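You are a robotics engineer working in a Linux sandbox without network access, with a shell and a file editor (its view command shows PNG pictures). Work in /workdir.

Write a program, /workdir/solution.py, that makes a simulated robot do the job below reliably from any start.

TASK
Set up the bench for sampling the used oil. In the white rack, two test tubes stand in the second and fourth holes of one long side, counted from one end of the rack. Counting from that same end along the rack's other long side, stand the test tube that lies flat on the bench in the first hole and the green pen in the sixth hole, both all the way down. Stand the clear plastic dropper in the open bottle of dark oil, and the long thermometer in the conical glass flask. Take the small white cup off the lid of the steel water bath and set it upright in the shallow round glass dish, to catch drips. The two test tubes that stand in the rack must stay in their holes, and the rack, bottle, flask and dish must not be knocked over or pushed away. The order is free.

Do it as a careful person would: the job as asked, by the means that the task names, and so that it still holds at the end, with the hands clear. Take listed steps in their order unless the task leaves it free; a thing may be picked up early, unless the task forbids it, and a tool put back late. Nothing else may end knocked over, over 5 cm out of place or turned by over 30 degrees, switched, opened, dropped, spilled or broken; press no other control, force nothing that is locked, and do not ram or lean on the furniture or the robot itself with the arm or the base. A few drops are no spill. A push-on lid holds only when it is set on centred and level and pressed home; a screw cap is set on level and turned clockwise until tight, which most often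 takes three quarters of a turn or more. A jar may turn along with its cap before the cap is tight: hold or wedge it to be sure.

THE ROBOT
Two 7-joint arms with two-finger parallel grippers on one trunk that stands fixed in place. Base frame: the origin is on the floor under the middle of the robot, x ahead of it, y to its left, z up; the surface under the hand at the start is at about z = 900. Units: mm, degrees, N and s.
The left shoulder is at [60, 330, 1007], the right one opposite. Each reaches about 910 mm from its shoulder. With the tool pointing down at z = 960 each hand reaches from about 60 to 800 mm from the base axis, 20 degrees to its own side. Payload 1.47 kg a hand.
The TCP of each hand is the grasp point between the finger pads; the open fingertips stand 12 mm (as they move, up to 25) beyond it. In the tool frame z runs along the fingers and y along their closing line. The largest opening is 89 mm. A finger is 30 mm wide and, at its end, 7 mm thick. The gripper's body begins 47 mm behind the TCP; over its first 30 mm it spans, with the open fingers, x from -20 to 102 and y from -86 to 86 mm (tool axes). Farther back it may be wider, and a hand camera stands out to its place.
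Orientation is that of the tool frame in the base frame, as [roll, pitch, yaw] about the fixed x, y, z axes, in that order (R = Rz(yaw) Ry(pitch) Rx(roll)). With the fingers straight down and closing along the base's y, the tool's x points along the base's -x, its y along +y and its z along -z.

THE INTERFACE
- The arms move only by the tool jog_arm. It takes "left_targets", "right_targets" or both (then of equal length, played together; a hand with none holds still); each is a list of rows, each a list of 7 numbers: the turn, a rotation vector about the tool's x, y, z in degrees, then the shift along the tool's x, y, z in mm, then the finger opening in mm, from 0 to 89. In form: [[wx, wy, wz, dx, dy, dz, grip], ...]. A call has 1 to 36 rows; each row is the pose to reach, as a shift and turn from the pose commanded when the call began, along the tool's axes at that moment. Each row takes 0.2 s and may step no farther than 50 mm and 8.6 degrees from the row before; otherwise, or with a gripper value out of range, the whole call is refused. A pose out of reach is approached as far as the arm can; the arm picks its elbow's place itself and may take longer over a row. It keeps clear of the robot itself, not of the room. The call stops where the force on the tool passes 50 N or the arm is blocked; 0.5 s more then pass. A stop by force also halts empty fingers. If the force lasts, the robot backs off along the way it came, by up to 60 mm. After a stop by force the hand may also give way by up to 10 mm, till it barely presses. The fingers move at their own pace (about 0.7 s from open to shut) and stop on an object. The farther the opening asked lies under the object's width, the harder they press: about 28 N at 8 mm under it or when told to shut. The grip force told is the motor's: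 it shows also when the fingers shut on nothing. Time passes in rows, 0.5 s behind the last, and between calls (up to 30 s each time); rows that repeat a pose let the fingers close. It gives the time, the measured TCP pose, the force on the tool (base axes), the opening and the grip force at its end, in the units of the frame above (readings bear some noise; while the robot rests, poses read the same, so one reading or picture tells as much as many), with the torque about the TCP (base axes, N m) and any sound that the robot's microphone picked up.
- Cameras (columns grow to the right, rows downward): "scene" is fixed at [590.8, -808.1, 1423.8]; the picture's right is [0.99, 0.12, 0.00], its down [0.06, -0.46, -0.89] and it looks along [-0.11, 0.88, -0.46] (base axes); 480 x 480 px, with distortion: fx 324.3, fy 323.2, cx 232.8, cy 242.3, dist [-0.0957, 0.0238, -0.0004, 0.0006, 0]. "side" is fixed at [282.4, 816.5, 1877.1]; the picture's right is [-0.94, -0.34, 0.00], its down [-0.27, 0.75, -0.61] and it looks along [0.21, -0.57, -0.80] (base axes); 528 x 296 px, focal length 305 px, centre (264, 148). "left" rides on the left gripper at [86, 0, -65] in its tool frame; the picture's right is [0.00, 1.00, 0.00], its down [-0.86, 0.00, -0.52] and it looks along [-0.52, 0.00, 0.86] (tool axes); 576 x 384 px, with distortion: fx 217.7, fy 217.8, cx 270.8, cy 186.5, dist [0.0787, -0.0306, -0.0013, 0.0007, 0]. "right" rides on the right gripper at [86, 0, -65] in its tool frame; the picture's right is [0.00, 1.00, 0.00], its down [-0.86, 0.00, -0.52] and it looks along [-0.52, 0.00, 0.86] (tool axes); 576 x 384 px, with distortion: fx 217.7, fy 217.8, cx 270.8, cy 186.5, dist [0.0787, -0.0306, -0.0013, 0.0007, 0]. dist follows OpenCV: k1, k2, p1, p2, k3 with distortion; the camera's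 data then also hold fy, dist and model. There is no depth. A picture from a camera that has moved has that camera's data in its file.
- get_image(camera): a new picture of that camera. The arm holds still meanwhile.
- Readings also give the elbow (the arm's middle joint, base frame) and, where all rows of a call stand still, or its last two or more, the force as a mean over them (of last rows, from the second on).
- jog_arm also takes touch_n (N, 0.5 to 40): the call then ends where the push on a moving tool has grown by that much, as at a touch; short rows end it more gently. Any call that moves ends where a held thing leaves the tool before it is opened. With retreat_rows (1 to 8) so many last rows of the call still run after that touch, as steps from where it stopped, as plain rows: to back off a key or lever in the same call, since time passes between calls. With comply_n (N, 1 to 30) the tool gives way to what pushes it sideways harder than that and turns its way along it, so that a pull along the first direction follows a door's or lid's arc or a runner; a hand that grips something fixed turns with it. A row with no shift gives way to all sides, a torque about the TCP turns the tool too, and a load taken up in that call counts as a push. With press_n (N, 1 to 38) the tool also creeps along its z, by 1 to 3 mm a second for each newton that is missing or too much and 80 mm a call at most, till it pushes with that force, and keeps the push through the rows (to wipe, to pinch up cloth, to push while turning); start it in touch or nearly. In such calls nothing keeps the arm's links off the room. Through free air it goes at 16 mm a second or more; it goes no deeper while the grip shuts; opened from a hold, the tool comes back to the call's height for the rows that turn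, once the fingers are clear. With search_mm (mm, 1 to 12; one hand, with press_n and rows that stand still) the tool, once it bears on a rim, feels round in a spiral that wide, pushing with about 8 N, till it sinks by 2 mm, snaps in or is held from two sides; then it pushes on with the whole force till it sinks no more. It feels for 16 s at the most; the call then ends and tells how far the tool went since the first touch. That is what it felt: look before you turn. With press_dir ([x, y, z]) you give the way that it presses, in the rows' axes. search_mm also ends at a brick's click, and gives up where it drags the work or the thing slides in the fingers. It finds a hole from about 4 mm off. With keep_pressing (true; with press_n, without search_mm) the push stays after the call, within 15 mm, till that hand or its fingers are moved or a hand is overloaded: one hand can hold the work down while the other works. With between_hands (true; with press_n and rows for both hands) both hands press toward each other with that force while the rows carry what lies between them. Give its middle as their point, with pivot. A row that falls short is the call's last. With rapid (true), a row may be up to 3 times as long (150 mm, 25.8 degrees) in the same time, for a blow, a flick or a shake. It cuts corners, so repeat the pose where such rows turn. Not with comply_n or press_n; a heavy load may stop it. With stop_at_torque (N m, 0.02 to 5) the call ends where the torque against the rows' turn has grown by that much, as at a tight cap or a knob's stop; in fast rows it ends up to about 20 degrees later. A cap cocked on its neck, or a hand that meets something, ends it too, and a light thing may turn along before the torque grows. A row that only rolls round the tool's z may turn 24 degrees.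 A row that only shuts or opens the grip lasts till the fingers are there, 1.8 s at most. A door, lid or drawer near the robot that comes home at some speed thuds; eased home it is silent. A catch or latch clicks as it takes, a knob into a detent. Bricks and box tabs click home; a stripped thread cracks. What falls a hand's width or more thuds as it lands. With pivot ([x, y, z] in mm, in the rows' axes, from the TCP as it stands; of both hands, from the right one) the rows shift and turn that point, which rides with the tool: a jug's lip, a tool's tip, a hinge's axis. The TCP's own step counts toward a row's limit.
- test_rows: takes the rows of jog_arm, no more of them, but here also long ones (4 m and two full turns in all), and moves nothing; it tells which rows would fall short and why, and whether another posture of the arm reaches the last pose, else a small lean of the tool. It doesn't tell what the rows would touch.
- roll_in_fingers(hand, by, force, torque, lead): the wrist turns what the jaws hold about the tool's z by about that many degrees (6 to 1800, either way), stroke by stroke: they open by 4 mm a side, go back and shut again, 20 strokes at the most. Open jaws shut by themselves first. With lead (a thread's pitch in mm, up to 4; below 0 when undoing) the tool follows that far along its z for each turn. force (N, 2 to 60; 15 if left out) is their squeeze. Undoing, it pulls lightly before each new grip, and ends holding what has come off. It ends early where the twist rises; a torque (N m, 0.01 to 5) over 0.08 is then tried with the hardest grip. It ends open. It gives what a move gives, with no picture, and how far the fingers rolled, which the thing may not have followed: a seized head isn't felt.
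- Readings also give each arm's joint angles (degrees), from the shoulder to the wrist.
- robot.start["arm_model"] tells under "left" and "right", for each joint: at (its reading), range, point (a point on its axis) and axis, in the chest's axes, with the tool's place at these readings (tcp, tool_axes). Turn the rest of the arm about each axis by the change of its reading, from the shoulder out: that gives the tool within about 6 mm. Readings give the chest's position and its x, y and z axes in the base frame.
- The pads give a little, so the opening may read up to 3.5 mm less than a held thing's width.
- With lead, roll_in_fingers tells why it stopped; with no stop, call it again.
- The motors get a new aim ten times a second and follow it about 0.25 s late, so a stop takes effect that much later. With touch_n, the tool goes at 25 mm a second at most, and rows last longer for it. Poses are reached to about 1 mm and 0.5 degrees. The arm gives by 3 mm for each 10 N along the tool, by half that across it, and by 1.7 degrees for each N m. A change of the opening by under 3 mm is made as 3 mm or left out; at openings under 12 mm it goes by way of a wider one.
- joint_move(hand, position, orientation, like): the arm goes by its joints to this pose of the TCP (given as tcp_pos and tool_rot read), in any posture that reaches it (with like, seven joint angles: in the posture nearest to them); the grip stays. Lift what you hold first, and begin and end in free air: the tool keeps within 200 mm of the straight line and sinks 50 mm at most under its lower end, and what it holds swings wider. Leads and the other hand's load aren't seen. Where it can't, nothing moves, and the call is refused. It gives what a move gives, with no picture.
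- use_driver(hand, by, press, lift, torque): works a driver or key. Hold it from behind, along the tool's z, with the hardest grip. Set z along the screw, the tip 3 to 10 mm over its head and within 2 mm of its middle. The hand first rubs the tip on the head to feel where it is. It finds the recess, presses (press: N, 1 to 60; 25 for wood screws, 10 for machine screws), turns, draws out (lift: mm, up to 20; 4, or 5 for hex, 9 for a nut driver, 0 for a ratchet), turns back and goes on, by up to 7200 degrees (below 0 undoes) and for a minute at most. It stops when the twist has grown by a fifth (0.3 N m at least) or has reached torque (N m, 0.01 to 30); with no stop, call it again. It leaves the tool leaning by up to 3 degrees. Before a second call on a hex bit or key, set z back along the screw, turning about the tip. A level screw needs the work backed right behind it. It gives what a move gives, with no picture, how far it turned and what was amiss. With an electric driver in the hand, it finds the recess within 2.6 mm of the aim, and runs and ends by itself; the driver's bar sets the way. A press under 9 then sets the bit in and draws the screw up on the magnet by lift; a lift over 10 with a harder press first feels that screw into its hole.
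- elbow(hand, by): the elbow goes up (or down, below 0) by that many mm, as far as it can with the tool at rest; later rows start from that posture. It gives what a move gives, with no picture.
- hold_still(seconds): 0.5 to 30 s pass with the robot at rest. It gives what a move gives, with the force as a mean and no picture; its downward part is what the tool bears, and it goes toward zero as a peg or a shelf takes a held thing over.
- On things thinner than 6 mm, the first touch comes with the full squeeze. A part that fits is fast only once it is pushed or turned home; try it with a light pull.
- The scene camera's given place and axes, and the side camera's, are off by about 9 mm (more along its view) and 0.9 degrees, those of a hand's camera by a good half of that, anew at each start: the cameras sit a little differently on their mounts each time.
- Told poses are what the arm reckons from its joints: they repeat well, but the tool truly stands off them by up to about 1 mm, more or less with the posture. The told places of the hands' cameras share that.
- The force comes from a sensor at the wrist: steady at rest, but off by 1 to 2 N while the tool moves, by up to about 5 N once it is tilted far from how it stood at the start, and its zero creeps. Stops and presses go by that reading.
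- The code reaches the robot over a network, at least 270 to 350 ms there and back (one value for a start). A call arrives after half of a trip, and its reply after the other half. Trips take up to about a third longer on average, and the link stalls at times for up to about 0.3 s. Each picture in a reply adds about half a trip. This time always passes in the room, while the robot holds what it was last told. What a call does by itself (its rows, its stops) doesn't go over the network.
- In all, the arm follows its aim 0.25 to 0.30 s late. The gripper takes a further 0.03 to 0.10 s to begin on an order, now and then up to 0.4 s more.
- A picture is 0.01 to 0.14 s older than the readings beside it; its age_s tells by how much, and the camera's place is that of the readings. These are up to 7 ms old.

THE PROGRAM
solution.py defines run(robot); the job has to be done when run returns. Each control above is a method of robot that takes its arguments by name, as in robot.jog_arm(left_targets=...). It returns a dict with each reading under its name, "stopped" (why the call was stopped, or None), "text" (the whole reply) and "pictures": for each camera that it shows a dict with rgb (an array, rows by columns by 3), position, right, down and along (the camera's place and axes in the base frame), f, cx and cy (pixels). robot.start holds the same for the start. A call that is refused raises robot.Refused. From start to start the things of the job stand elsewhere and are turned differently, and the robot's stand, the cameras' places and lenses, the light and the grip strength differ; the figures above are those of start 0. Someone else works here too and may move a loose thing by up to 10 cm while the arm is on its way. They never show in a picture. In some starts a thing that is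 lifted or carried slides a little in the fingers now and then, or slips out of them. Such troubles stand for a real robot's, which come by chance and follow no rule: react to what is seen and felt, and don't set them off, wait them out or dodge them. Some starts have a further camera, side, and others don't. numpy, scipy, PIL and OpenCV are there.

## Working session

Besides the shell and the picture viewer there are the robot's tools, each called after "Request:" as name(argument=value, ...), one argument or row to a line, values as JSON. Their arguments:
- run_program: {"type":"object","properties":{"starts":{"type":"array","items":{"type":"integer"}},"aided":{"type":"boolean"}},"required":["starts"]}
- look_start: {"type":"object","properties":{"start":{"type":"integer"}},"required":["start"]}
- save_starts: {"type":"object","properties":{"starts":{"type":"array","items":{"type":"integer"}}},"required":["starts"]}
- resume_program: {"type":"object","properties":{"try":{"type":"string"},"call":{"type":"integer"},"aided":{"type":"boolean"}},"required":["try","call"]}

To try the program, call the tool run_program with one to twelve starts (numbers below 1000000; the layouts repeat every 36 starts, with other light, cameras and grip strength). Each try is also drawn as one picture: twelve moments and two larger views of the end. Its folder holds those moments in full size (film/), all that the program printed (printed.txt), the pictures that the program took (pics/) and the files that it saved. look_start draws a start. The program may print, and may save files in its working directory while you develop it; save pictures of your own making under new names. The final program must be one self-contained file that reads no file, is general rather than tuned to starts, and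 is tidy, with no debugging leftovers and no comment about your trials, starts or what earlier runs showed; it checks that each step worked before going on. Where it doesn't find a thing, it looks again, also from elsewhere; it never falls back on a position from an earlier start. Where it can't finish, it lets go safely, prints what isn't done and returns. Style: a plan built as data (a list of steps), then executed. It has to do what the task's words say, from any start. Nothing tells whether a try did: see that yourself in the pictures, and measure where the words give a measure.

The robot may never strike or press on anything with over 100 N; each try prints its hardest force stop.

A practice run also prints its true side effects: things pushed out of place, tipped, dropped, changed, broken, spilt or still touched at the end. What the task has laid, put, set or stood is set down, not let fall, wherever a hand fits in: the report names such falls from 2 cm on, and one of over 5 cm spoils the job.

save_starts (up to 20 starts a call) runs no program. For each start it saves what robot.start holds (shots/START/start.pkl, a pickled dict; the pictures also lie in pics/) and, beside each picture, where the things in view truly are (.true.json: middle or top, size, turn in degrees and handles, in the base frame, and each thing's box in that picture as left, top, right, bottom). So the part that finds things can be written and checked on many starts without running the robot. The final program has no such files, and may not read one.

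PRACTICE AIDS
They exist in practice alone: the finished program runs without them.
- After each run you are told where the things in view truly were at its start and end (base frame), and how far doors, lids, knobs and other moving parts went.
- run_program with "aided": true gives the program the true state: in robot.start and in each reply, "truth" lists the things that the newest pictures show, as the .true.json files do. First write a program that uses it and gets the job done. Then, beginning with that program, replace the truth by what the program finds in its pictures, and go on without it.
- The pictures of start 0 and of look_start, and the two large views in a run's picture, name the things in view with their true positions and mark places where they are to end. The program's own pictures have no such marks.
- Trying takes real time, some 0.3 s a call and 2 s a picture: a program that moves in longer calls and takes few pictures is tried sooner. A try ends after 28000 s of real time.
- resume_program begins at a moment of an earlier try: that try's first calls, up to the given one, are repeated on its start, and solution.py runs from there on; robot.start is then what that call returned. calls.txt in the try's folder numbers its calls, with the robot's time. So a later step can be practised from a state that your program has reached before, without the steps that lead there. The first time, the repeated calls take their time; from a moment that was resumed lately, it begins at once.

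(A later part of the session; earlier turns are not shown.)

```bash
cd /workdir; cat parts/p3_view.py parts/p4_calib.py parts/p5_things.py
```

```text
# ---------------------------------------------------------------- pictures

BENCH_Z = 900.0


class Mount:
    """Where a hand camera sits in the tool frame; it starts as told and is refined on the fingers and the rack."""

    def __init__(self, told):
        self.told, self.change = told, np.zeros(6)
        self.fingers, self.sightings = None, []

    def matrix(self, change=None):
        change = self.change if change is None else change
        return self.told @ pose(Rotation.from_rotvec(change[3:], degrees=True).as_matrix(), change[:3])


def picture_pose(picture):
    axes = np.stack([picture['right'], picture['down'], picture['along']], 1)
    return pose(Rotation.from_matrix(axes).as_matrix(), picture['position'])


class View:
    """A picture with its camera; that of a hand is placed by the tool's pose and the mount."""

    def __init__(self, picture, hand=None, tool=None, mount=None, opening=89.0, load=None):
        self.rgb = np.asarray(picture['rgb'])
        self.hand, self.tool, self.mount, self.opening, self.load = hand, tool, mount, opening, load
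        self.told = picture_pose(picture)
        self.focal = np.array([picture['f'], picture.get('fy', picture['f'])])
        self.centre = np.array([picture['cx'], picture['cy']])
        self.dist = np.array(picture.get('dist', np.zeros(5)), float)
        self.layers = {}

    @property
    def camera(self):
        return self.told if self.hand is None else self.tool @ self.mount.matrix()

    @property
    def eye(self):
        return self.camera[:3, 3]

    def project(self, points, camera=None):
        """Pixels of points (..., 3); far outside the picture for what lies behind or beside the camera."""
        camera = self.camera if camera is None else camera
        p = (points - camera[:3, 3]) @ camera[:3, :3]
        depth = np.maximum(p[..., 2], 1e-3)
        x, y = p[..., 0] / depth, p[..., 1] / depth
        r2 = np.minimum(x * x + y * y, 2.8)
        k1, k2, p1, p2, k3 = self.dist
        scale = 1 + r2 * (k1 + r2 * (k2 + r2 * k3))
        u = x * scale + 2 * p1 * x * y + p2 * (r2 + 2 * x * x)
        v = y * scale + 2 * p2 * x * y + p1 * (r2 + 2 * y * y)
        pixels = np.stack([u, v], -1) * self.focal + self.centre
        pixels[(r2 >= 2.8) | (p[..., 2] < 1)] = -1000.0
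        return pixels

    def rays(self, pixels):
        """Directions in the camera's frame, with a depth of one."""
        lens = np.array([[self.focal[0], 0, self.centre[0]], [0, self.focal[1], self.centre[1]], [0, 0, 1]])
        flat = cv2.undistortPoints(np.asarray(pixels, float).reshape(-1, 1, 2), lens, self.dist)[:, 0]
        return np.c_[flat, np.ones(len(flat))]

    def layer(self, name):
        if name not in self.layers:
            self.layers[name] = getattr(self, 'make_' + name)()
        return self.layers[name]

    def make_colour(self):
        return np.log(self.rgb.astype(np.float32) + 12)

    def make_light(self):
        return np.log(self.layer('grey') + 12)

    def make_grey(self):
        return self.rgb.astype(np.float32) @ np.float32([0.3, 0.5, 0.2])

    def make_clear(self):
        """One where the picture shows the room, zero on the hand's own gripper and at the border."""
        clear = np.zeros(self.rgb.shape[:2], np.uint8)
        clear[2:-2, 2:-2] = 1
        if self.hand is not None:
            half, tip = self.opening / 2, fingertip(self.opening)
            boxes = [((-25, -55, -150), (25, 55, -45))]
            for side in (-1, 1):
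                boxes += [((-16, side * (half - 1), tip + 1), (16, side * (half + 8), tip - 60)),
                          ((-16, side * half, tip - 12), (16, side * (half + 16), tip - 60)),
                          ((-18, side * (half + 2), tip - 42), (18, side * (half + 30), -60)),
                          ((-10, side * (half + 10), -32), (10, side * (63 + 0.55 * half), -60))]
            if self.load is not None:
                boxes += [(bead[:3] - bead[3], bead[:3] + bead[3]) for bead in self.load]
            slack = 1.0
            for a, b in boxes:
                low, high = np.minimum(a, b) - slack, np.maximum(a, b) + slack
                solid = np.stack(np.meshgrid(*np.linspace(low, high, 7).T), -1).reshape(-1, 3)
                pixels = self.project(solid, self.mount.matrix())
                pixels = pixels[pixels[:, 0] > -900]
                if len(pixels) > 2:
                    cv2.fillConvexPoly(clear, cv2.convexHull(pixels.astype(np.int32)), 0)
        return clear.astype(np.float32)

    def read(self, name, pixels):
        """A layer's values at pixels (..., 2)."""
        shape = pixels.shape[:-1]
        flat = pixels.reshape(-1, 2).astype(np.float32)
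        padded = np.zeros((-(-len(flat) // 1024) * 1024, 2), np.float32)
        padded[:len(flat)] = flat
        border = cv2.BORDER_CONSTANT if name == 'clear' else cv2.BORDER_REPLICATE
        values = cv2.remap(self.layer(name), padded.reshape(-1, 1024, 2), None, cv2.INTER_LINEAR, borderMode=border)
        return values.reshape(-1, *values.shape[2:])[:len(flat)].reshape(shape + values.shape[2:])

    def sees(self, points):
        return self.read('clear', self.project(np.asarray(points, float))) > 0.99

    def grain(self, points):
        """How many mm a pixel spans at these points."""
        return np.linalg.norm(points - self.eye, axis=-1) / self.focal[0]


class Patch:
    """A level grid of points, onto which pictures are laid."""

    def __init__(self, centre, size, step, yaw=0.0):
        self.step, self.yaw = step, yaw
        self.axes = np.array([heading(yaw), heading(yaw + 90.0)])
        self.shape = tuple(int(n) for n in np.ceil(np.broadcast_to(size, 2) / step))
        self.origin = np.array(centre, float) - (np.array(self.shape) - 1) / 2 * step @ self.axes
        self.points = self.at(np.stack(np.indices(self.shape), -1))

    def at(self, index):
        return self.origin + np.asarray(index, float) * self.step @ self.axes

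    def lay(self, view, name):
        """The layer as it falls on the grid, and where the view covers the grid."""
        pixels = view.project(self.points)
        return view.read(name, pixels), (view.read('clear', pixels) > 0.99).astype(np.float32)


def blur(image, sigma):
    return cv2.GaussianBlur(image, (0, 0), sigma)


def correlate(image, kernel):
    return cv2.filter2D(image, -1, np.float32(kernel), borderType=cv2.BORDER_CONSTANT)


def slopes(image):
    return cv2.Sobel(image, -1, 0, 1, scale=0.125), cv2.Sobel(image, -1, 1, 0, scale=0.125)


def peaks(score, count, spacing):
    """Indices of the highest local maxima."""
    score, found = score.copy(), []
    for _ in range(count):
        i, j = np.unravel_index(np.argmax(score), score.shape)
        found.append((int(i), int(j)))
        cv2.circle(score, (int(j), int(i)), int(spacing), -1e9, -1)
    return found


def summit(values):
    """Place of the maximum along the last axis, between samples, and its height."""
    i = np.clip(values.argmax(-1), 1, values.shape[-1] - 2)[..., None]
    a, b, c = (np.take_along_axis(values, i + k, -1)[..., 0] for k in (-1, 0, 1))
    return i[..., 0] + np.clip(0.5 * (a - c) / np.minimum(a - 2 * b + c, -1e-9), -1, 1), b


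def onto_level(rays, camera, z):
    """Where rays of a camera meet the level z."""
    d = rays @ camera[:3, :3].T
    return camera[:3, 3] + d * ((z - camera[2, 3]) / d[:, 2])[:, None]


class Trace:
    """Edges (bright toward the outward side) or dark lines, looked for across a curve as a view shows it."""

    def __init__(self, view, points, tangents, outward, reach, kind, camera=None, layer='grey', sigma=0.8):
        self.view = view
        start = view.project(points, camera)
        along = unit(view.project(points + 0.2 * tangents, camera) - start)
        self.normal = along[:, ::-1] * [1, -1]
        self.normal *= np.sign(((view.project(points + 0.2 * outward, camera) - start) * self.normal).sum(1))[:, None]
        steps = np.arange(-reach - 3.0, reach + 3.01, 0.5)
        line = start[:, None] + steps[:, None] * self.normal[:, None]
        profile = np.mean([view.read(layer, line + k * along[:, None]) for k in (-1, 0, 1)], 0)
        response = ndimage.gaussian_filter1d(profile, 2 * sigma, axis=1, order=1 if kind == 'edge' else 2)
        where, self.strength = summit(response[:, 6:-6] * (1 - 0.4 * (steps[6:-6] / reach) ** 2))
        self.pixels = start + (0.5 * where - reach)[:, None] * self.normal
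        self.seen = view.read('clear', self.pixels) > 0.99

    def misses(self, points, camera=None):
        """By how many pixels the curve lies outward of what was found."""
        return ((self.view.project(points, camera) - self.pixels) * self.normal).sum(1)


def circle(count):
    """Outward and tangent directions round a level circle."""
    angles = np.arange(count) * 360.0 / count
    return heading(angles), heading(angles + 90)
# ---------------------------------------------------------------- the rack, and the hand cameras' true places

RACK_TOP = 975.0
RACK_SIZE = (192.0, 68.0)
HOLE_LEVEL = 973.5  # the middle of the top plate
HOLE_RADIUS = 9.5
HOLES = np.array([[30.0 * (k - 2.5), side * 16.0, 0.0] for side in (-1, 1) for k in range(6)])


def finger_outline():
    """Points on the outline of the open fingers, with tangents and outward directions (tool frame)."""
    inner, outer, tip = 44.35, 51.0, 12.2
    edges = (((15, inner + 1.5, tip), (15, outer - 1.5, tip), (0, 0, 1), 4),
             ((12, inner, tip), (-12, inner, tip), (0, -1, 0.5), 12),
             ((-15, inner, tip - 5), (-15, inner, tip - 45), (0, -1, 0), 16),
             ((15, outer, tip - 3), (15, outer, tip - 20), (0, 1, 0), 10))
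    rows = [(p * flip, unit(np.subtract(b, a)) * flip, np.array(out) * flip)
            for flip in (np.array([1, 1, 1]), np.array([1, -1, 1])) for a, b, out, n in edges
            for p in np.linspace(a, b, n)]
    return [np.array(column) for column in zip(*rows)]


def fit_mount_to_fingers(view):
    """Finds the camera's shift on its mount from how the open fingers show in a picture."""
    points, tangents, outward = finger_outline()
    mount, best = view.mount, np.zeros(3)
    for span, step, pixels in (((14, 14, 28), 2.0, 3.0), ((3, 3, 5), 0.7, 1.5)):
        shifts = np.stack(np.meshgrid(*[np.arange(-s, s + 0.1, step) for s in span]), -1).reshape(-1, 3) + best
        camera = mount.matrix(np.zeros(6))
        normal = Trace(view, points, tangents, outward, 2, 'edge', camera).normal
        at = view.project(points - (shifts @ camera[:3, :3].T)[:, None], camera)
        bright, dark = view.read('light', at + pixels * normal), view.read('light', at - pixels * normal)
        best = shifts[np.clip(bright - dark, -0.3, 0.7).mean(1).argmax()]
    mount.change = np.r_[best, 0, 0, 0]
    mount.fingers = Trace(view, points, tangents, outward, 3, 'edge', mount.matrix())
    refit_mounts([mount])


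def refit_mounts(mounts):
    """Fits the mounts to the fingers' outlines and to all sightings of the rack's holes.

    Gives the rack's frame for each run of sightings, and the typical miss in pixels."""
    outline = finger_outline()[0]
    runs = {}
    for mount in mounts:
        for run, frame, _, _, _ in mount.sightings:
            runs.setdefault(run, frame)

    def frames(x):
        moves = x[7 * len(mounts):].reshape(-1, 3)
        return {run: frame @ pose(turn(UP, m[2]), [m[0], m[1], 0]) for (run, frame), m in zip(runs.items(), moves)}

    def hole_misses(x):
        racks = frames(x)
        return [((view.project(apply(racks[run], HOLES), view.tool @ mount.matrix(x[7 * k:7 * k + 6])) - pixels)
                 * good[:, None]).ravel()
                for k, mount in enumerate(mounts) for run, _, view, pixels, good in mount.sightings]

    def misses(x):
        out = hole_misses(x)
        for k, mount in enumerate(mounts):
            change, spread = x[7 * k:7 * k + 6], x[7 * k + 6]
            weight = 0.4 * np.clip(mount.fingers.strength / 8, 0, 1)
            out += [(mount.fingers.misses(outline, mount.matrix(change)) + spread) * weight,
                    change / [30, 30, 30, 1, 1, 1] * (0.5 if mount.sightings else 3.0), [spread * 0.3]]
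        return np.concatenate(out)

    start = np.concatenate([np.r_[mount.change, 0] for mount in mounts] + [np.zeros(3 * len(runs))])
    x = least_squares(misses, start, loss='soft_l1', f_scale=0.4, diff_step=None, x_scale='jac').x
    for k, mount in enumerate(mounts):
        mount.change = x[7 * k:7 * k + 6]
    left_over = np.abs(np.concatenate(hole_misses(x) + [[0.0]]))
    return frames(x), float(np.median(left_over[left_over > 0])) if left_over.any() else 0.0


def hole_map(patch, view):
    """How much each place of the patch looks like a hole in a bright plate, and where the view covers it."""
    light, cover = patch.lay(view, 'light')
    di, dj = slopes(blur(light, 0.8 / patch.step))
    size = np.hypot(di, dj) + 0.012 * patch.step
    n = int(HOLE_RADIUS / patch.step) + 3
    i, j = np.indices((2 * n + 1, 2 * n + 1)) - n
    r = np.maximum(np.hypot(i, j), 1e-6)
    ring = np.exp(-0.5 * ((r * patch.step - HOLE_RADIUS + 0.5) / 1.3) ** 2)
    ring /= ring.sum()
    score = correlate(di / size * cover, ring * i / r) + correlate(dj / size * cover, ring * j / r)
    steep = (view.eye[2] - HOLE_LEVEL) / np.linalg.norm(patch.points - view.eye, axis=-1)
    worth = np.float32(np.clip((2.8 - view.grain(patch.points) / np.sqrt(np.maximum(steep, 0.01))) / 1.2, 0, 1))
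    return score * worth, correlate(cover, ring) * worth


def search_rack(views, patch, yaws):
    """The best place and turn of the twelve holes within the patch: the rack's frame and its score."""
    maps = [hole_map(patch, view) for view in views]
    holes = sum(m[0] for m in maps) / (sum(m[1] for m in maps) + 0.15)
    beyond = np.array([[end * 105.0, side * 16.0, 0] for end in (-1, 1) for side in (-1, 1)])
    best = (-1.0, None)
    for yaw in yaws:
        total = np.zeros_like(holes)
        for point, weight in [(p, 1.0) for p in HOLES] + [(p, -0.5) for p in beyond]:
            di, dj = patch.axes @ turn(UP, yaw) @ point / patch.step
            total += weight * cv2.warpAffine(holes, np.array([[1, 0, -dj], [0, 1, -di]]), holes.shape[::-1])
        index = np.unravel_index(total.argmax(), total.shape)
        if total[index] / 12 > best[0]:
            best = (float(total[index]) / 12, pose(turn(UP, yaw), patch.at(index)))
    return best[1], best[0]


def sight_holes(view, frame):
    """Pixels of the holes' middles in a view, given the rack's frame to a few mm, and which are sure."""
    outward, tangents = circle(28)
    middles = apply(frame, HOLES)
    good = np.zeros(12, bool)
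    for k, middle in enumerate(middles):
        for reach in (4.0, 2.0):
            pixels = max(1.5, reach / view.grain(middle))
            trace = Trace(view, middle + HOLE_RADIUS * outward, tangents, outward, pixels, 'edge', layer='light')
            found = onto_level(view.rays(trace.pixels), view.camera, HOLE_LEVEL) - middle
            off = np.linalg.norm(found, axis=1) - HOLE_RADIUS
            weight = np.clip(trace.strength / 0.008, 0, 1) * trace.seen
            design, fit = np.c_[outward[:, :2], np.ones(28)], np.zeros(3)
            for _ in range(6):
                w = weight / (1 + ((off - design @ fit) / 0.7) ** 2)
                fit = np.linalg.solve(design.T @ (w[:, None] * design) + np.diag([0.05, 0.05, 1]), design.T @ (w * off))
            middle += [fit[0], fit[1], 0]
        good[k] = w.sum() > 14 and trace.seen.mean() > 0.9
    return view.project(middles), good
# ---------------------------------------------------------------- the furniture and the things

# The fixed furniture, in the frame of the bench (x away from its front edge, y to the left), which is found at each start.
BENCH_EDGE = 310.0
BATH = ((455, 297, 900), (920, 720, 1187))
CENTRIFUGE = ((590, -690, 900), (900, -400, 1076))
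FURNITURE_BOXES = {
    'bench': [((BENCH_EDGE - 5, -760, 780), (1300, 1600, 900))],
    'bath': [BATH],
    'others': [((575, -690, 900), (900, -385, 1080)), ((690, 330, 1187), (890, 510, 1370)),
               ((900, -800, 1430), (1300, 1600, 1520)), ((1100, -800, 900), (1300, 1600, 1450)),
               ((310, 770, 900), (570, 945, 1005)), ((630, 775, 900), (900, 960, 1700)),
               ((310, 1080, 900), (1200, 1600, 1700))],
}
FURNITURE_RODS = (
    ((545, 650, 1187), (545, 646, 1222), 6), ((545, 646, 1222), (545, 502, 1222), 7),
    ((545, 502, 1222), (545, 498, 1187), 6),
    ((556, 752, 1288), (600, 754, 1288), 16), ((604, 754, 1280), (608, 754, 1560), 17),
    ((604, 760, 1275), (625, 830, 1160), 22), ((603, 758, 1102), (680, 840, 1110), 12),
    ((608, 754, 1410), (600, 1200, 1480), 25),
    ((705, 453, 1307), (655, 361, 1302), 14), ((655, 361, 1302), (700, 340, 1187), 16),
    ((740, 330, 1310), (860, 190, 1050), 25), ((860, 190, 1050), (960, 100, 1050), 25),
    ((960, 100, 1050), (1060, 20, 1250), 25),
)
LID_Z = 1187.0


def furniture(bench):
    """The furniture's solids by name, for the bench's frame."""
    solids = {name: [Box(bench, *box) for box in boxes] for name, boxes in FURNITURE_BOXES.items()}
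    solids['others'] += [Capsule(*apply(bench, [a, b]), radius) for a, b, radius in FURNITURE_RODS]
    return solids


@dataclass(frozen=True)
class RodKind:
    length: float
    radius: float       # where it is gripped
    height: float       # of its axis, as it lies
    grips: tuple        # places to grip, measured from the end that goes down; the best first
    pitches: tuple      # how far the hand may lean toward the upper end as it grips
    back: float         # how far the hand draws back after letting go


RODS = {
    'test tube': RodKind(150.0, 8.0, 8.2, (122, 110), (0, 15, 30, -12, 45, 58), 45.0),
    'pen': RodKind(142.0, 6.0, 5.0, (114, 104), (0, 12, 25, -10, 45, 58), 45.0),
    'dropper': RodKind(155.0, 6.5, 6.5, (137,), (0, 12, 25, -10, 45), 55.0),
    'thermometer': RodKind(300.0, 5.5, 5.4, (195, 175, 220, 255), (0, 12, -10, 24), 100.0),
}


@dataclass(frozen=True)
class VesselKind:
    rim_z: float
    rim_radius: float
    floor_z: float
    outline: tuple      # (radius, top) of the columns that hold it


VESSELS = {
    'bottle': VesselKind(1033.0, 15.0, 903.5, ((32, 1010), (19, 1033))),
    'flask': VesselKind(1045.0, 17.0, 903.5, ((43, 940), (34, 975), (24, 1005), (19, 1045))),
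    'dish': VesselKind(914.0, 43.5, 904.5, ((44, 914),)),
}
CUP_HEIGHT, CUP_RADIUS = 21.0, 15.0
TUBE_TOP = 1054.0
RACK_FLOOR = 904.0

GOAL_HOLE = {'test tube': 1, 'pen': 6}


@dataclass
class Rod:
    """A rod's place: the end that goes down, and the direction from there to the other end."""
    foot: np.ndarray
    axis: np.ndarray

    def at(self, distance):
        return self.foot + np.multiply.outer(distance, self.axis)

    def moved(self, frame):
        return Rod(apply(frame, self.foot), frame[:3, :3] @ self.axis)


def rod_spheres(name, rod):
    return beads(rod.foot, rod.at(RODS[name].length), RODS[name].radius + 3, spacing=1.5)


@dataclass
class Rack:
    """The rack's frame at the level of its holes, and which of them hold the standing tubes."""
    frame: np.ndarray
    side: int

    def hole(self, number, with_tubes):
        return apply(self.frame, [30.0 * (number - 3.5), 16.0 * self.side * (1 if with_tubes else -1), 0])


class Bench:
    """What is known of the bench and of where the things on it are."""

    def __init__(self, frame):
        self.frame, self.furniture = frame, furniture(frame)
        self.places = {}
        self.stood = {}
        self.unseen = [Box(frame, (BENCH_EDGE + 90, -480, 880), (1000, 300, TUBE_TOP))]

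    def mouth(self, name, into):
        """The middle of the opening that a thing goes into, and the level of the floor under it."""
        if into == 'rack':
            return self.places['rack'].hole(GOAL_HOLE[name], False), RACK_FLOOR
        return np.r_[self.places[into][:2], VESSELS[into].rim_z], VESSELS[into].floor_z

    def solids(self, without=()):
        named = dict(self.furniture, unseen=self.unseen)
        for name, place in self.places.items():
            if name in RODS:
                named[name] = [Capsule(place.foot, place.at(RODS[name].length), RODS[name].radius + 1)]
            elif name in VESSELS:
                named[name] = [Column(place, radius, top) for radius, top in VESSELS[name].outline]
            elif name == 'cup':
                named[name] = [Capsule(place - 10 * UP, place - 9 * UP, CUP_RADIUS + 2)]
            else:
                half = np.array([*RACK_SIZE, 0]) / 2
                named[name] = [Box(place.frame, -half - 74 * UP, half + 2 * UP)]
                named['standing tubes'] = [Column(place.hole(k, True), 11.0, TUBE_TOP) for k in (2, 4)]
        for name, into in self.stood.items():
            if name in RODS:
                mouth, floor = self.mouth(name, into)
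                top = floor + RODS[name].length
                named[name] = [Column(mouth, {'rack': 13.0, 'bottle': 22.0, 'flask': 80.0}[into], top + 2)]
        return [solid for name, solids in named.items() if name not in without for solid in solids]
```

```bash
cd /workdir; cat parts/p6_ways.py parts/p7_arms.py
```

```text
# ---------------------------------------------------------------- ways for the hand: (cost, corners, details)

TIP = fingertip(20.0)
FINGER_HALF_WIDTH = 15.0
TIP_ROOM = 0.8
HOVER = 165.0
CARRY_Z = 1082.0  # the lowest part of a carried thing stays above this, over all that stands on the bench


def clear_ways(ways, solids, opening, least, ample=25.0, load=None):
    """The ways on which the hand keeps clear of the solids, with a tight pass added to their cost."""
    spheres = hand_spheres(opening) if load is None else np.concatenate([hand_spheres(opening), load])
    kept = []
    for cost, corners, *rest in ways:
        if gap(placed(np.array(corners), spheres), solids).min() > least:
            room = gap(placed(np.array(along(corners, 12.0)), spheres), solids).min()
            if room > least:
                kept.append((cost + 0.8 * max(ample - room, 0.0), corners, *rest))
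    return kept


@dataclass(frozen=True)
class Grasp:
    """How a lying rod is taken: where, leaning how far toward its upper end and to its side, and the camera's side."""
    grip: float
    pitch: float = 0.0
    camera_at_foot: bool = False
    roll: float = 0.0

    def opening(self, name):
        return 2 * RODS[name].radius + (12.0 if self.roll else 20.0)

    def tool(self, rod, opening):
        """The pose at which the fingers, at this opening, stand astride the rod just clear of the bench."""
        flat = unit(rod.axis * [1, 1, 0])
        c, s = np.cos(np.radians(self.pitch)), np.sin(np.radians(self.pitch))
        z, x = -c * UP - s * flat, c * flat - s * UP
        rotation = turn(flat, self.roll) @ tool_axes(-x if self.camera_at_foot else x, z)
        down = turn(flat, self.roll) @ -UP
        tips = rod.at(self.grip)
        lowest = tips[2] - abs(rotation[2, 0]) * FINGER_HALF_WIDTH - abs(rotation[2, 1]) * (opening / 2 + 6)
        return pose(rotation, tips + down * (BENCH_Z + TIP_ROOM - lowest) / down[2] - TIP * rotation[:, 2])

    def held(self, name, rod):
        """The rod in the tool frame, once gripped."""
        return rod.moved(np.linalg.inv(self.tool(rod, 2 * RODS[name].radius + 4)))


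def lying(name, middle, direction):
    kind, axis = RODS[name], heading(float(direction))
    return Rod(np.r_[middle[:2], BENCH_Z + kind.height] - axis * kind.length / 2, axis)


def standing_grasps(name):
    """Grasps from which a rod can be stood up, with their costs, the cheapest first."""
    kind = RODS[name]
    grasps = [(2.0 * k + abs(pitch) / 4 + (pitch < 0) * 3, Grasp(grip, pitch, pitch > 35))
              for k, grip in enumerate(kind.grips) for pitch in kind.pitches]
    if name == 'thermometer':
        grasps += [(6.0 + k, Grasp(grip, 0, True)) for k, grip in enumerate(kind.grips[2:])]
    return sorted(grasps, key=lambda g: g[0])


def shifting_grasps(name):
    """Grasps that serve to lay a rod down elsewhere."""
    kind = RODS[name]
    parts = (0.85, 0.72, 0.5, 0.35) if name == 'dropper' else (0.5, 0.3, 0.7, 0.16, 0.84)
    pitches = (0, 15, -15) if name == 'thermometer' else (0, 20, -20, 42, -42)
    rolls = {'test tube': (0, 10, -10), 'pen': (0, 6, -6), 'dropper': (0, 7, -7), 'thermometer': (0, 6, -6)}[name]
    grasps = [(3.0 * k ** 0.5 + abs(pitch) / 4 + abs(roll), Grasp(part * kind.length, pitch, side, roll))
              for k, part in enumerate(parts) for pitch in pitches for roll in rolls for side in (False, True)]
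    return sorted(grasps, key=lambda g: g[0])


def release_opening(name):
    return 2 * RODS[name].radius + (30.0 if name == 'thermometer' else 13.0)


def grasp_ways(bench, hand, name, rod, grasp):
    """Ways down to a lying rod."""
    opening = grasp.opening(name)
    tool = grasp.tool(rod, opening)
    solids = bench.solids((name, 'bench'))
    if (gap(placed(tool[None], BODY_SPHERES), bench.furniture['bench']) < 8
            or gap(placed(tool[None], hand_spheres(opening)), solids) < 3):
        return []
    inward = unit((SHOULDER[hand] - tool[:3, 3]) * [1, 1, 0])
    low = shifted(tool, 30 * UP)
    ways = [(cost, [shifted(tool, rise * UP + pull * inward), low, tool], grasp)
            for cost, rise, pull in ((0, HOVER, 0), (2, HOVER, 45), (3, HOVER - 45, 0), (5, HOVER - 45, 60), (8, HOVER, 110))]
    load = rod_spheres(name, grasp.held(name, rod))
    ways = [way for way in ways if gap(placed(np.array(along(way[1][:2])), load), solids).min() > 0]
    return clear_ways(ways, solids, opening, 3.0, 15.0)


def free_spots(bench, name):
    """Places to lay a rod down, well on the bench and clear of all else, with their costs, the cheapest first."""
    kind, solids = RODS[name], bench.solids((name, 'bench'))
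    now, yaw = bench.places.get(name), bearing(bench.frame[:3, 0])
    spots = [lying(name, apply(bench.frame, [x, y, 0]), yaw + direction)
             for x, y, direction in product(range(360, 661, 50), range(-420, 421, 60), range(0, 360, 30))]
    lines = np.array([spot.at(np.linspace(0, kind.length, 9)) for spot in spots])
    room = gap(np.concatenate([lines, np.full(lines.shape[:2] + (1,), kind.radius)], 2), solids)
    inland = apply(np.linalg.inv(bench.frame), lines)[..., 0].min(1) - BENCH_EDGE
    cost = 0.1 * np.maximum(70 - room, 0) + 0.15 * np.maximum(90 - inland, 0)
    if now is not None:
        cost += np.linalg.norm(lines[:, 4] - now.at(kind.length / 2), axis=1) / 70
    return [(cost[i], spots[i]) for i in np.argsort(cost) if room[i] > 22 and inland[i] > 35]


def upright(held, azimuth, lean=0.0):
    """The tool's rotation that stands a held rod up, the fingers toward the azimuth, and the rod's direction."""
    ahead = heading(float(azimuth))
    axis = UP * np.cos(np.radians(lean)) - ahead * np.sin(np.radians(lean))
    ahead = unit(ahead - axis * (ahead @ axis))
    fingers = unit(UP - held.axis * held.axis[2])
    return tool_axes(axis, ahead) @ tool_axes(held.axis, fingers).T, axis


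def insertion(bench, name, into, held, azimuth, lean):
    """The tool's poses above the mouth, as far down as rod and rim allow, and drawn back; and the fall left."""
    mouth, floor = bench.mouth(name, into)
    rotation, axis = upright(held, azimuth, lean)
    above, down = (pose(rotation, mouth + axis * (z - mouth[2]) / axis[2] - rotation @ held.foot)
                   for z in (CARRY_Z, floor))
    corners = apply(down, [[x, 0, TIP] for x in (-FINGER_HALF_WIDTH, FINGER_HALF_WIDTH)])
    fall = max(mouth[2] + 3.0 - corners[:, 2].min(), 0.0)
    down = shifted(down, fall * axis)
    away = unit(heading(float(azimuth)) * [1, 1, 0] + UP * min(rotation[2, 2], 0.0))
    return above, down, shifted(down, -RODS[name].back * away), fall


def insertion_ways(bench, hand, name, into, held):
    mouth = bench.mouth(name, into)[0]
    straight = bearing(mouth - SHOULDER[hand])
    ways = []
    for lean in (0.0, 10.0) if into == 'flask' else (0.0,):
        for off in range(-108, 109, 12):
            above, down, back, fall = insertion(bench, name, into, held, straight + off, lean)
            if fall < 12:
                corners = [above, down, back, shifted(back, 60 * UP)]
                ways.append((abs(off) / 25 + lean / 2 + fall / 2, corners, (straight + off, lean)))
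    load, solids = rod_spheres(name, held), bench.solids((name,))
    ways = [way for way in ways if gap(placed(way[1][1][None], BODY_SPHERES), solids) > 4
            and gap(placed(way[1][0][None], load), solids) > 10]
    return clear_ways(ways, bench.solids((name, into)), release_opening(name), 4.0, 20.0)


CUP_IN_HAND = np.array([0.0, 0.0, TIP - 10.0])  # the middle of the cup's rim, in the tool frame
CUP_OPENING = 44.0


def cup_grasp(rim, azimuth, tilt):
    """The tool's pose with the pads at the cup's rim, the fingers leaning by tilt toward the azimuth."""
    c, s = np.cos(np.radians(tilt)), np.sin(np.radians(tilt))
    rotation = tool_axes(c * heading(azimuth) + s * UP, s * heading(azimuth) - c * UP)
    return pose(rotation, rim - rotation @ CUP_IN_HAND)


def cup_ways(bench, rim, tilt, floor):
    """Ways down to the cup's place and back, for one tilt of the fingers; floor names what it stands on."""
    ways = []
    for azimuth in range(0, 360, 15):
        grasp = cup_grasp(rim, azimuth, tilt)
        lifted = shifted(grasp, 45 * UP)
        away = shifted(lifted, max(CARRY_Z - rim[2] - 20, 20) * UP - 30 * grasp[:3, 2])
        ways.append((abs(tilt) / 8, [away, lifted, grasp], (azimuth, tilt)))
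    ground = bench.solids([n for n in (*bench.places, *bench.furniture, 'standing tubes') if n not in floor])
    ground = [s for s in ground if not isinstance(s, Column)]
    ways = [w for w in ways if gap(placed(w[1][2][None], hand_spheres(CUP_OPENING)), ground) > 0]
    return clear_ways(ways, bench.solids(('cup', *floor)), CUP_OPENING, 3.0, 15.0)


def view_pose(mount, target, distance, azimuth, lean, aside=0.0):
    """The tool's pose for a look at the target toward the azimuth, leaning that far from straight down.

    The target shows a little above the picture's middle, and so many degrees to the side of it."""
    sight = heading(float(azimuth)) * np.sin(np.radians(lean)) - UP * np.cos(np.radians(lean))
    right = heading(azimuth - 90.0)
    axes = np.stack([right, np.cross(sight, right), sight], 1) @ turn([1, 0, 0], -6.0) @ turn([0, 1, 0], aside)
    return pose(axes, target - distance * sight) @ np.linalg.inv(mount.matrix())


def view_ways(bench, mount, hand, target, distance, opening=89.0, load=None, unlike=(), without=(), least_lean=0):
    """Poses for a look at the target, as steep and as near as may be, and not from where the eyes in unlike were."""
    solids = bench.solids()
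    screens = bench.solids(without)
    straight = bearing(target - SHOULDER[hand])
    ways = []
    for farther, lean, off, aside in product((0, 50, 120), (0, 15, 30, 45, 58), range(-150, 181, 30),
                                             (0,) if load is None else (-22, 22)):
        tool = view_pose(mount, target, distance + farther, straight + off, lean, aside)
        eye = apply(tool, mount.matrix()[:3, 3])
        cost = farther / 9 + ((lean - least_lean) / 12) ** 2 + abs(off) / 45 + max(least_lean - lean, 0)
        cost += sum(max(0.0, 28 - 0.2 * np.linalg.norm(eye - other)) for other in unlike)
        ways.append((cost, [tool], eye))
    spheres = hand_spheres(opening) if load is None else np.concatenate([hand_spheres(opening), load])
    room = gap(placed(np.array([way[1][0] for way in ways]), spheres), solids)
    lines = np.linspace(target, [way[2] for way in ways], 14)[2:].swapaxes(0, 1)
    hidden = gap(np.concatenate([lines, np.full(lines.shape[:2] + (1,), 8.0)], 2), screens) < 0
    return [(cost + 0.4 * max(45 - r, 0), *rest) for (cost, *rest), r, h in zip(ways, room, hidden) if r > 22 and not h]
# ---------------------------------------------------------------- the robot

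class Setback(Exception):
    """Something did not go as planned; the step may be tried again."""


class Dropped(Setback):
    """What the hand held has left it."""


class Arms:
    """The robot's calls, in terms of poses and postures."""

    def __init__(self, robot):
        self.robot, self.readings = robot, robot.start
        self.opening = {hand: 89.0 for hand in HANDS}
        self.load = {hand: None for hand in HANDS}
        self.rng = np.random.default_rng(0)
        pictures = robot.start['pictures']
        self.mounts = {hand: Mount(np.linalg.inv(self.tool(hand)) @ picture_pose(pictures[hand])) for hand in HANDS}
        self.start_views = [self.view(camera, picture) for camera, picture in pictures.items()]

    def tool(self, hand):
        rotation = Rotation.from_euler('xyz', self.readings[hand + '_tool_rot'], degrees=True)
        return pose(rotation.as_matrix(), self.readings[hand + '_tcp_pos'])

    def joints(self, hand):
        return np.array(self.readings[hand + '_joint angles'], float)

    def width(self, hand):
        return self.readings[hand + '_gripper_width']

    def force(self, hand):
        return np.array(self.readings[hand + '_wrist_force'], float)

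    def spheres(self, hand, joints=None):
        """The whole arm, as it stands or in another posture."""
        links, tools = arm_spheres(hand, (self.joints(hand) if joints is None else joints)[None])
        parts = [hand_spheres(self.opening[hand])] + ([] if self.load[hand] is None else [self.load[hand]])
        return np.concatenate([links[0], placed(tools, np.concatenate(parts))[0]])

    def view(self, camera, picture):
        if camera not in HANDS:
            return View(picture)
        return View(picture, camera, self.tool(camera), self.mounts[camera], self.width(camera), self.load[camera])

    def look(self, camera):
        return self.view(camera, self.robot.get_image(camera=camera)['pictures'][camera])

    def call(self, control, **arguments):
        """Gives why the call was stopped, or None."""
        self.readings = getattr(self.robot, control)(**arguments)
        return self.readings['stopped']

    def jog(self, hand, tools, openings=None, **options):
        """Plays the poses as rows; gives why it was stopped, or None."""
        openings = [self.opening[hand]] * len(tools) if openings is None else openings
        for first in range(0, len(tools), 36):
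            inverse = np.linalg.inv(self.tool(hand))
            rows = [[*Rotation.from_matrix(step[:3, :3]).as_rotvec(degrees=True), *step[:3, 3], opening]
                    for step, opening in zip(inverse @ np.array(tools[first:first + 36]), openings[first:])]
            stopped = self.call('jog_arm', **{hand + '_targets': np.array(rows, float).tolist()}, **options)
            self.opening[hand] = rows[-1][6]
            if stopped:
                return stopped
        return None

    def glide(self, hand, corners, mm=25.0, opening=None):
        """Straight ways through free air."""
        if opening is not None:
            self.opening[hand] = opening
        self.expect_no_stop(hand, self.jog(hand, along([self.tool(hand), *corners], mm)[1:]))
        if pose_gap(self.tool(hand), corners[-1])[0] > 6:
            raise Setback('the arm fell short')

    def feel(self, hand, goal, force=3.0):
        """Goes slowly toward the goal until something is touched; tells whether it was."""
        stopped = self.jog(hand, between(self.tool(hand), goal, 3.0), touch_n=force)
        if stopped and 'force' not in stopped:
            self.expect_no_stop(hand, stopped)
        return bool(stopped)

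    def grip(self, hand, opening):
        self.jog(hand, [self.tool(hand)], [opening])
        return self.width(hand)

    def expect_no_stop(self, hand, stopped):
        if stopped:
            raise (Setback if 'force' in stopped or self.load[hand] is None else Dropped)(stopped)

    def travel(self, hand, space, goal):
        """Goes to a posture by the joints, round all that is known to be in the way; tells whether it got there."""
        for _ in range(4):
            if sweep(goal - self.joints(hand)) < 8:
                return True
            route = space.route(self.joints(hand), goal, self.rng)
            if route is None:
                break
            if all(self.hop(hand, q) for a, b in zip([self.joints(hand)] + route, route) for q in hops(hand, a, b)):
                return True
        return False

    def hop(self, hand, goal):
        """One move by the joints; tells whether the arm came to about that posture."""
        tool = link_frames(hand, goal)[7]
        with warnings.catch_warnings():
            warnings.simplefilter('ignore')
            angles = Rotation.from_matrix(tool[:3, :3]).as_euler('xyz', degrees=True)
        try:
            stopped = self.call('joint_move', hand=hand, position=tool[:3, 3].tolist(), orientation=angles.tolist(),
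                                like=goal.tolist())
        except self.robot.Refused:
            way = link_frames(hand, np.linspace(self.joints(hand), goal, 9))[1:, 7]
            stopped = self.jog(hand, along([self.tool(hand), *way], 40.0, 8.0)[1:])
        self.expect_no_stop(hand, stopped)
        elbows = link_frames(hand, np.array([self.joints(hand), goal]))[:, 3, :3, 3]
        return np.linalg.norm(elbows[0] - elbows[1]) < 30 and np.abs(self.joints(hand) - goal)[3:].max() < 20


def hops(hand, a, b):
    """Postures from a (left out) to b, so near each other that the tool goes about straight between them."""
    path = link_frames(hand, np.linspace(a, b, 9))[:, 7, :3, 3]
    bulge = np.linalg.norm(path - np.linspace(path[0], path[-1], 9), axis=1).max()
    sag = min(path[0, 2], path[-1, 2]) - path[:, 2].min()
    if bulge < 90 and sag < 25 and np.abs(b - a).max() < 130:
        return [b]
    return hops(hand, a, (a + b) / 2) + hops(hand, (a + b) / 2, b)
```

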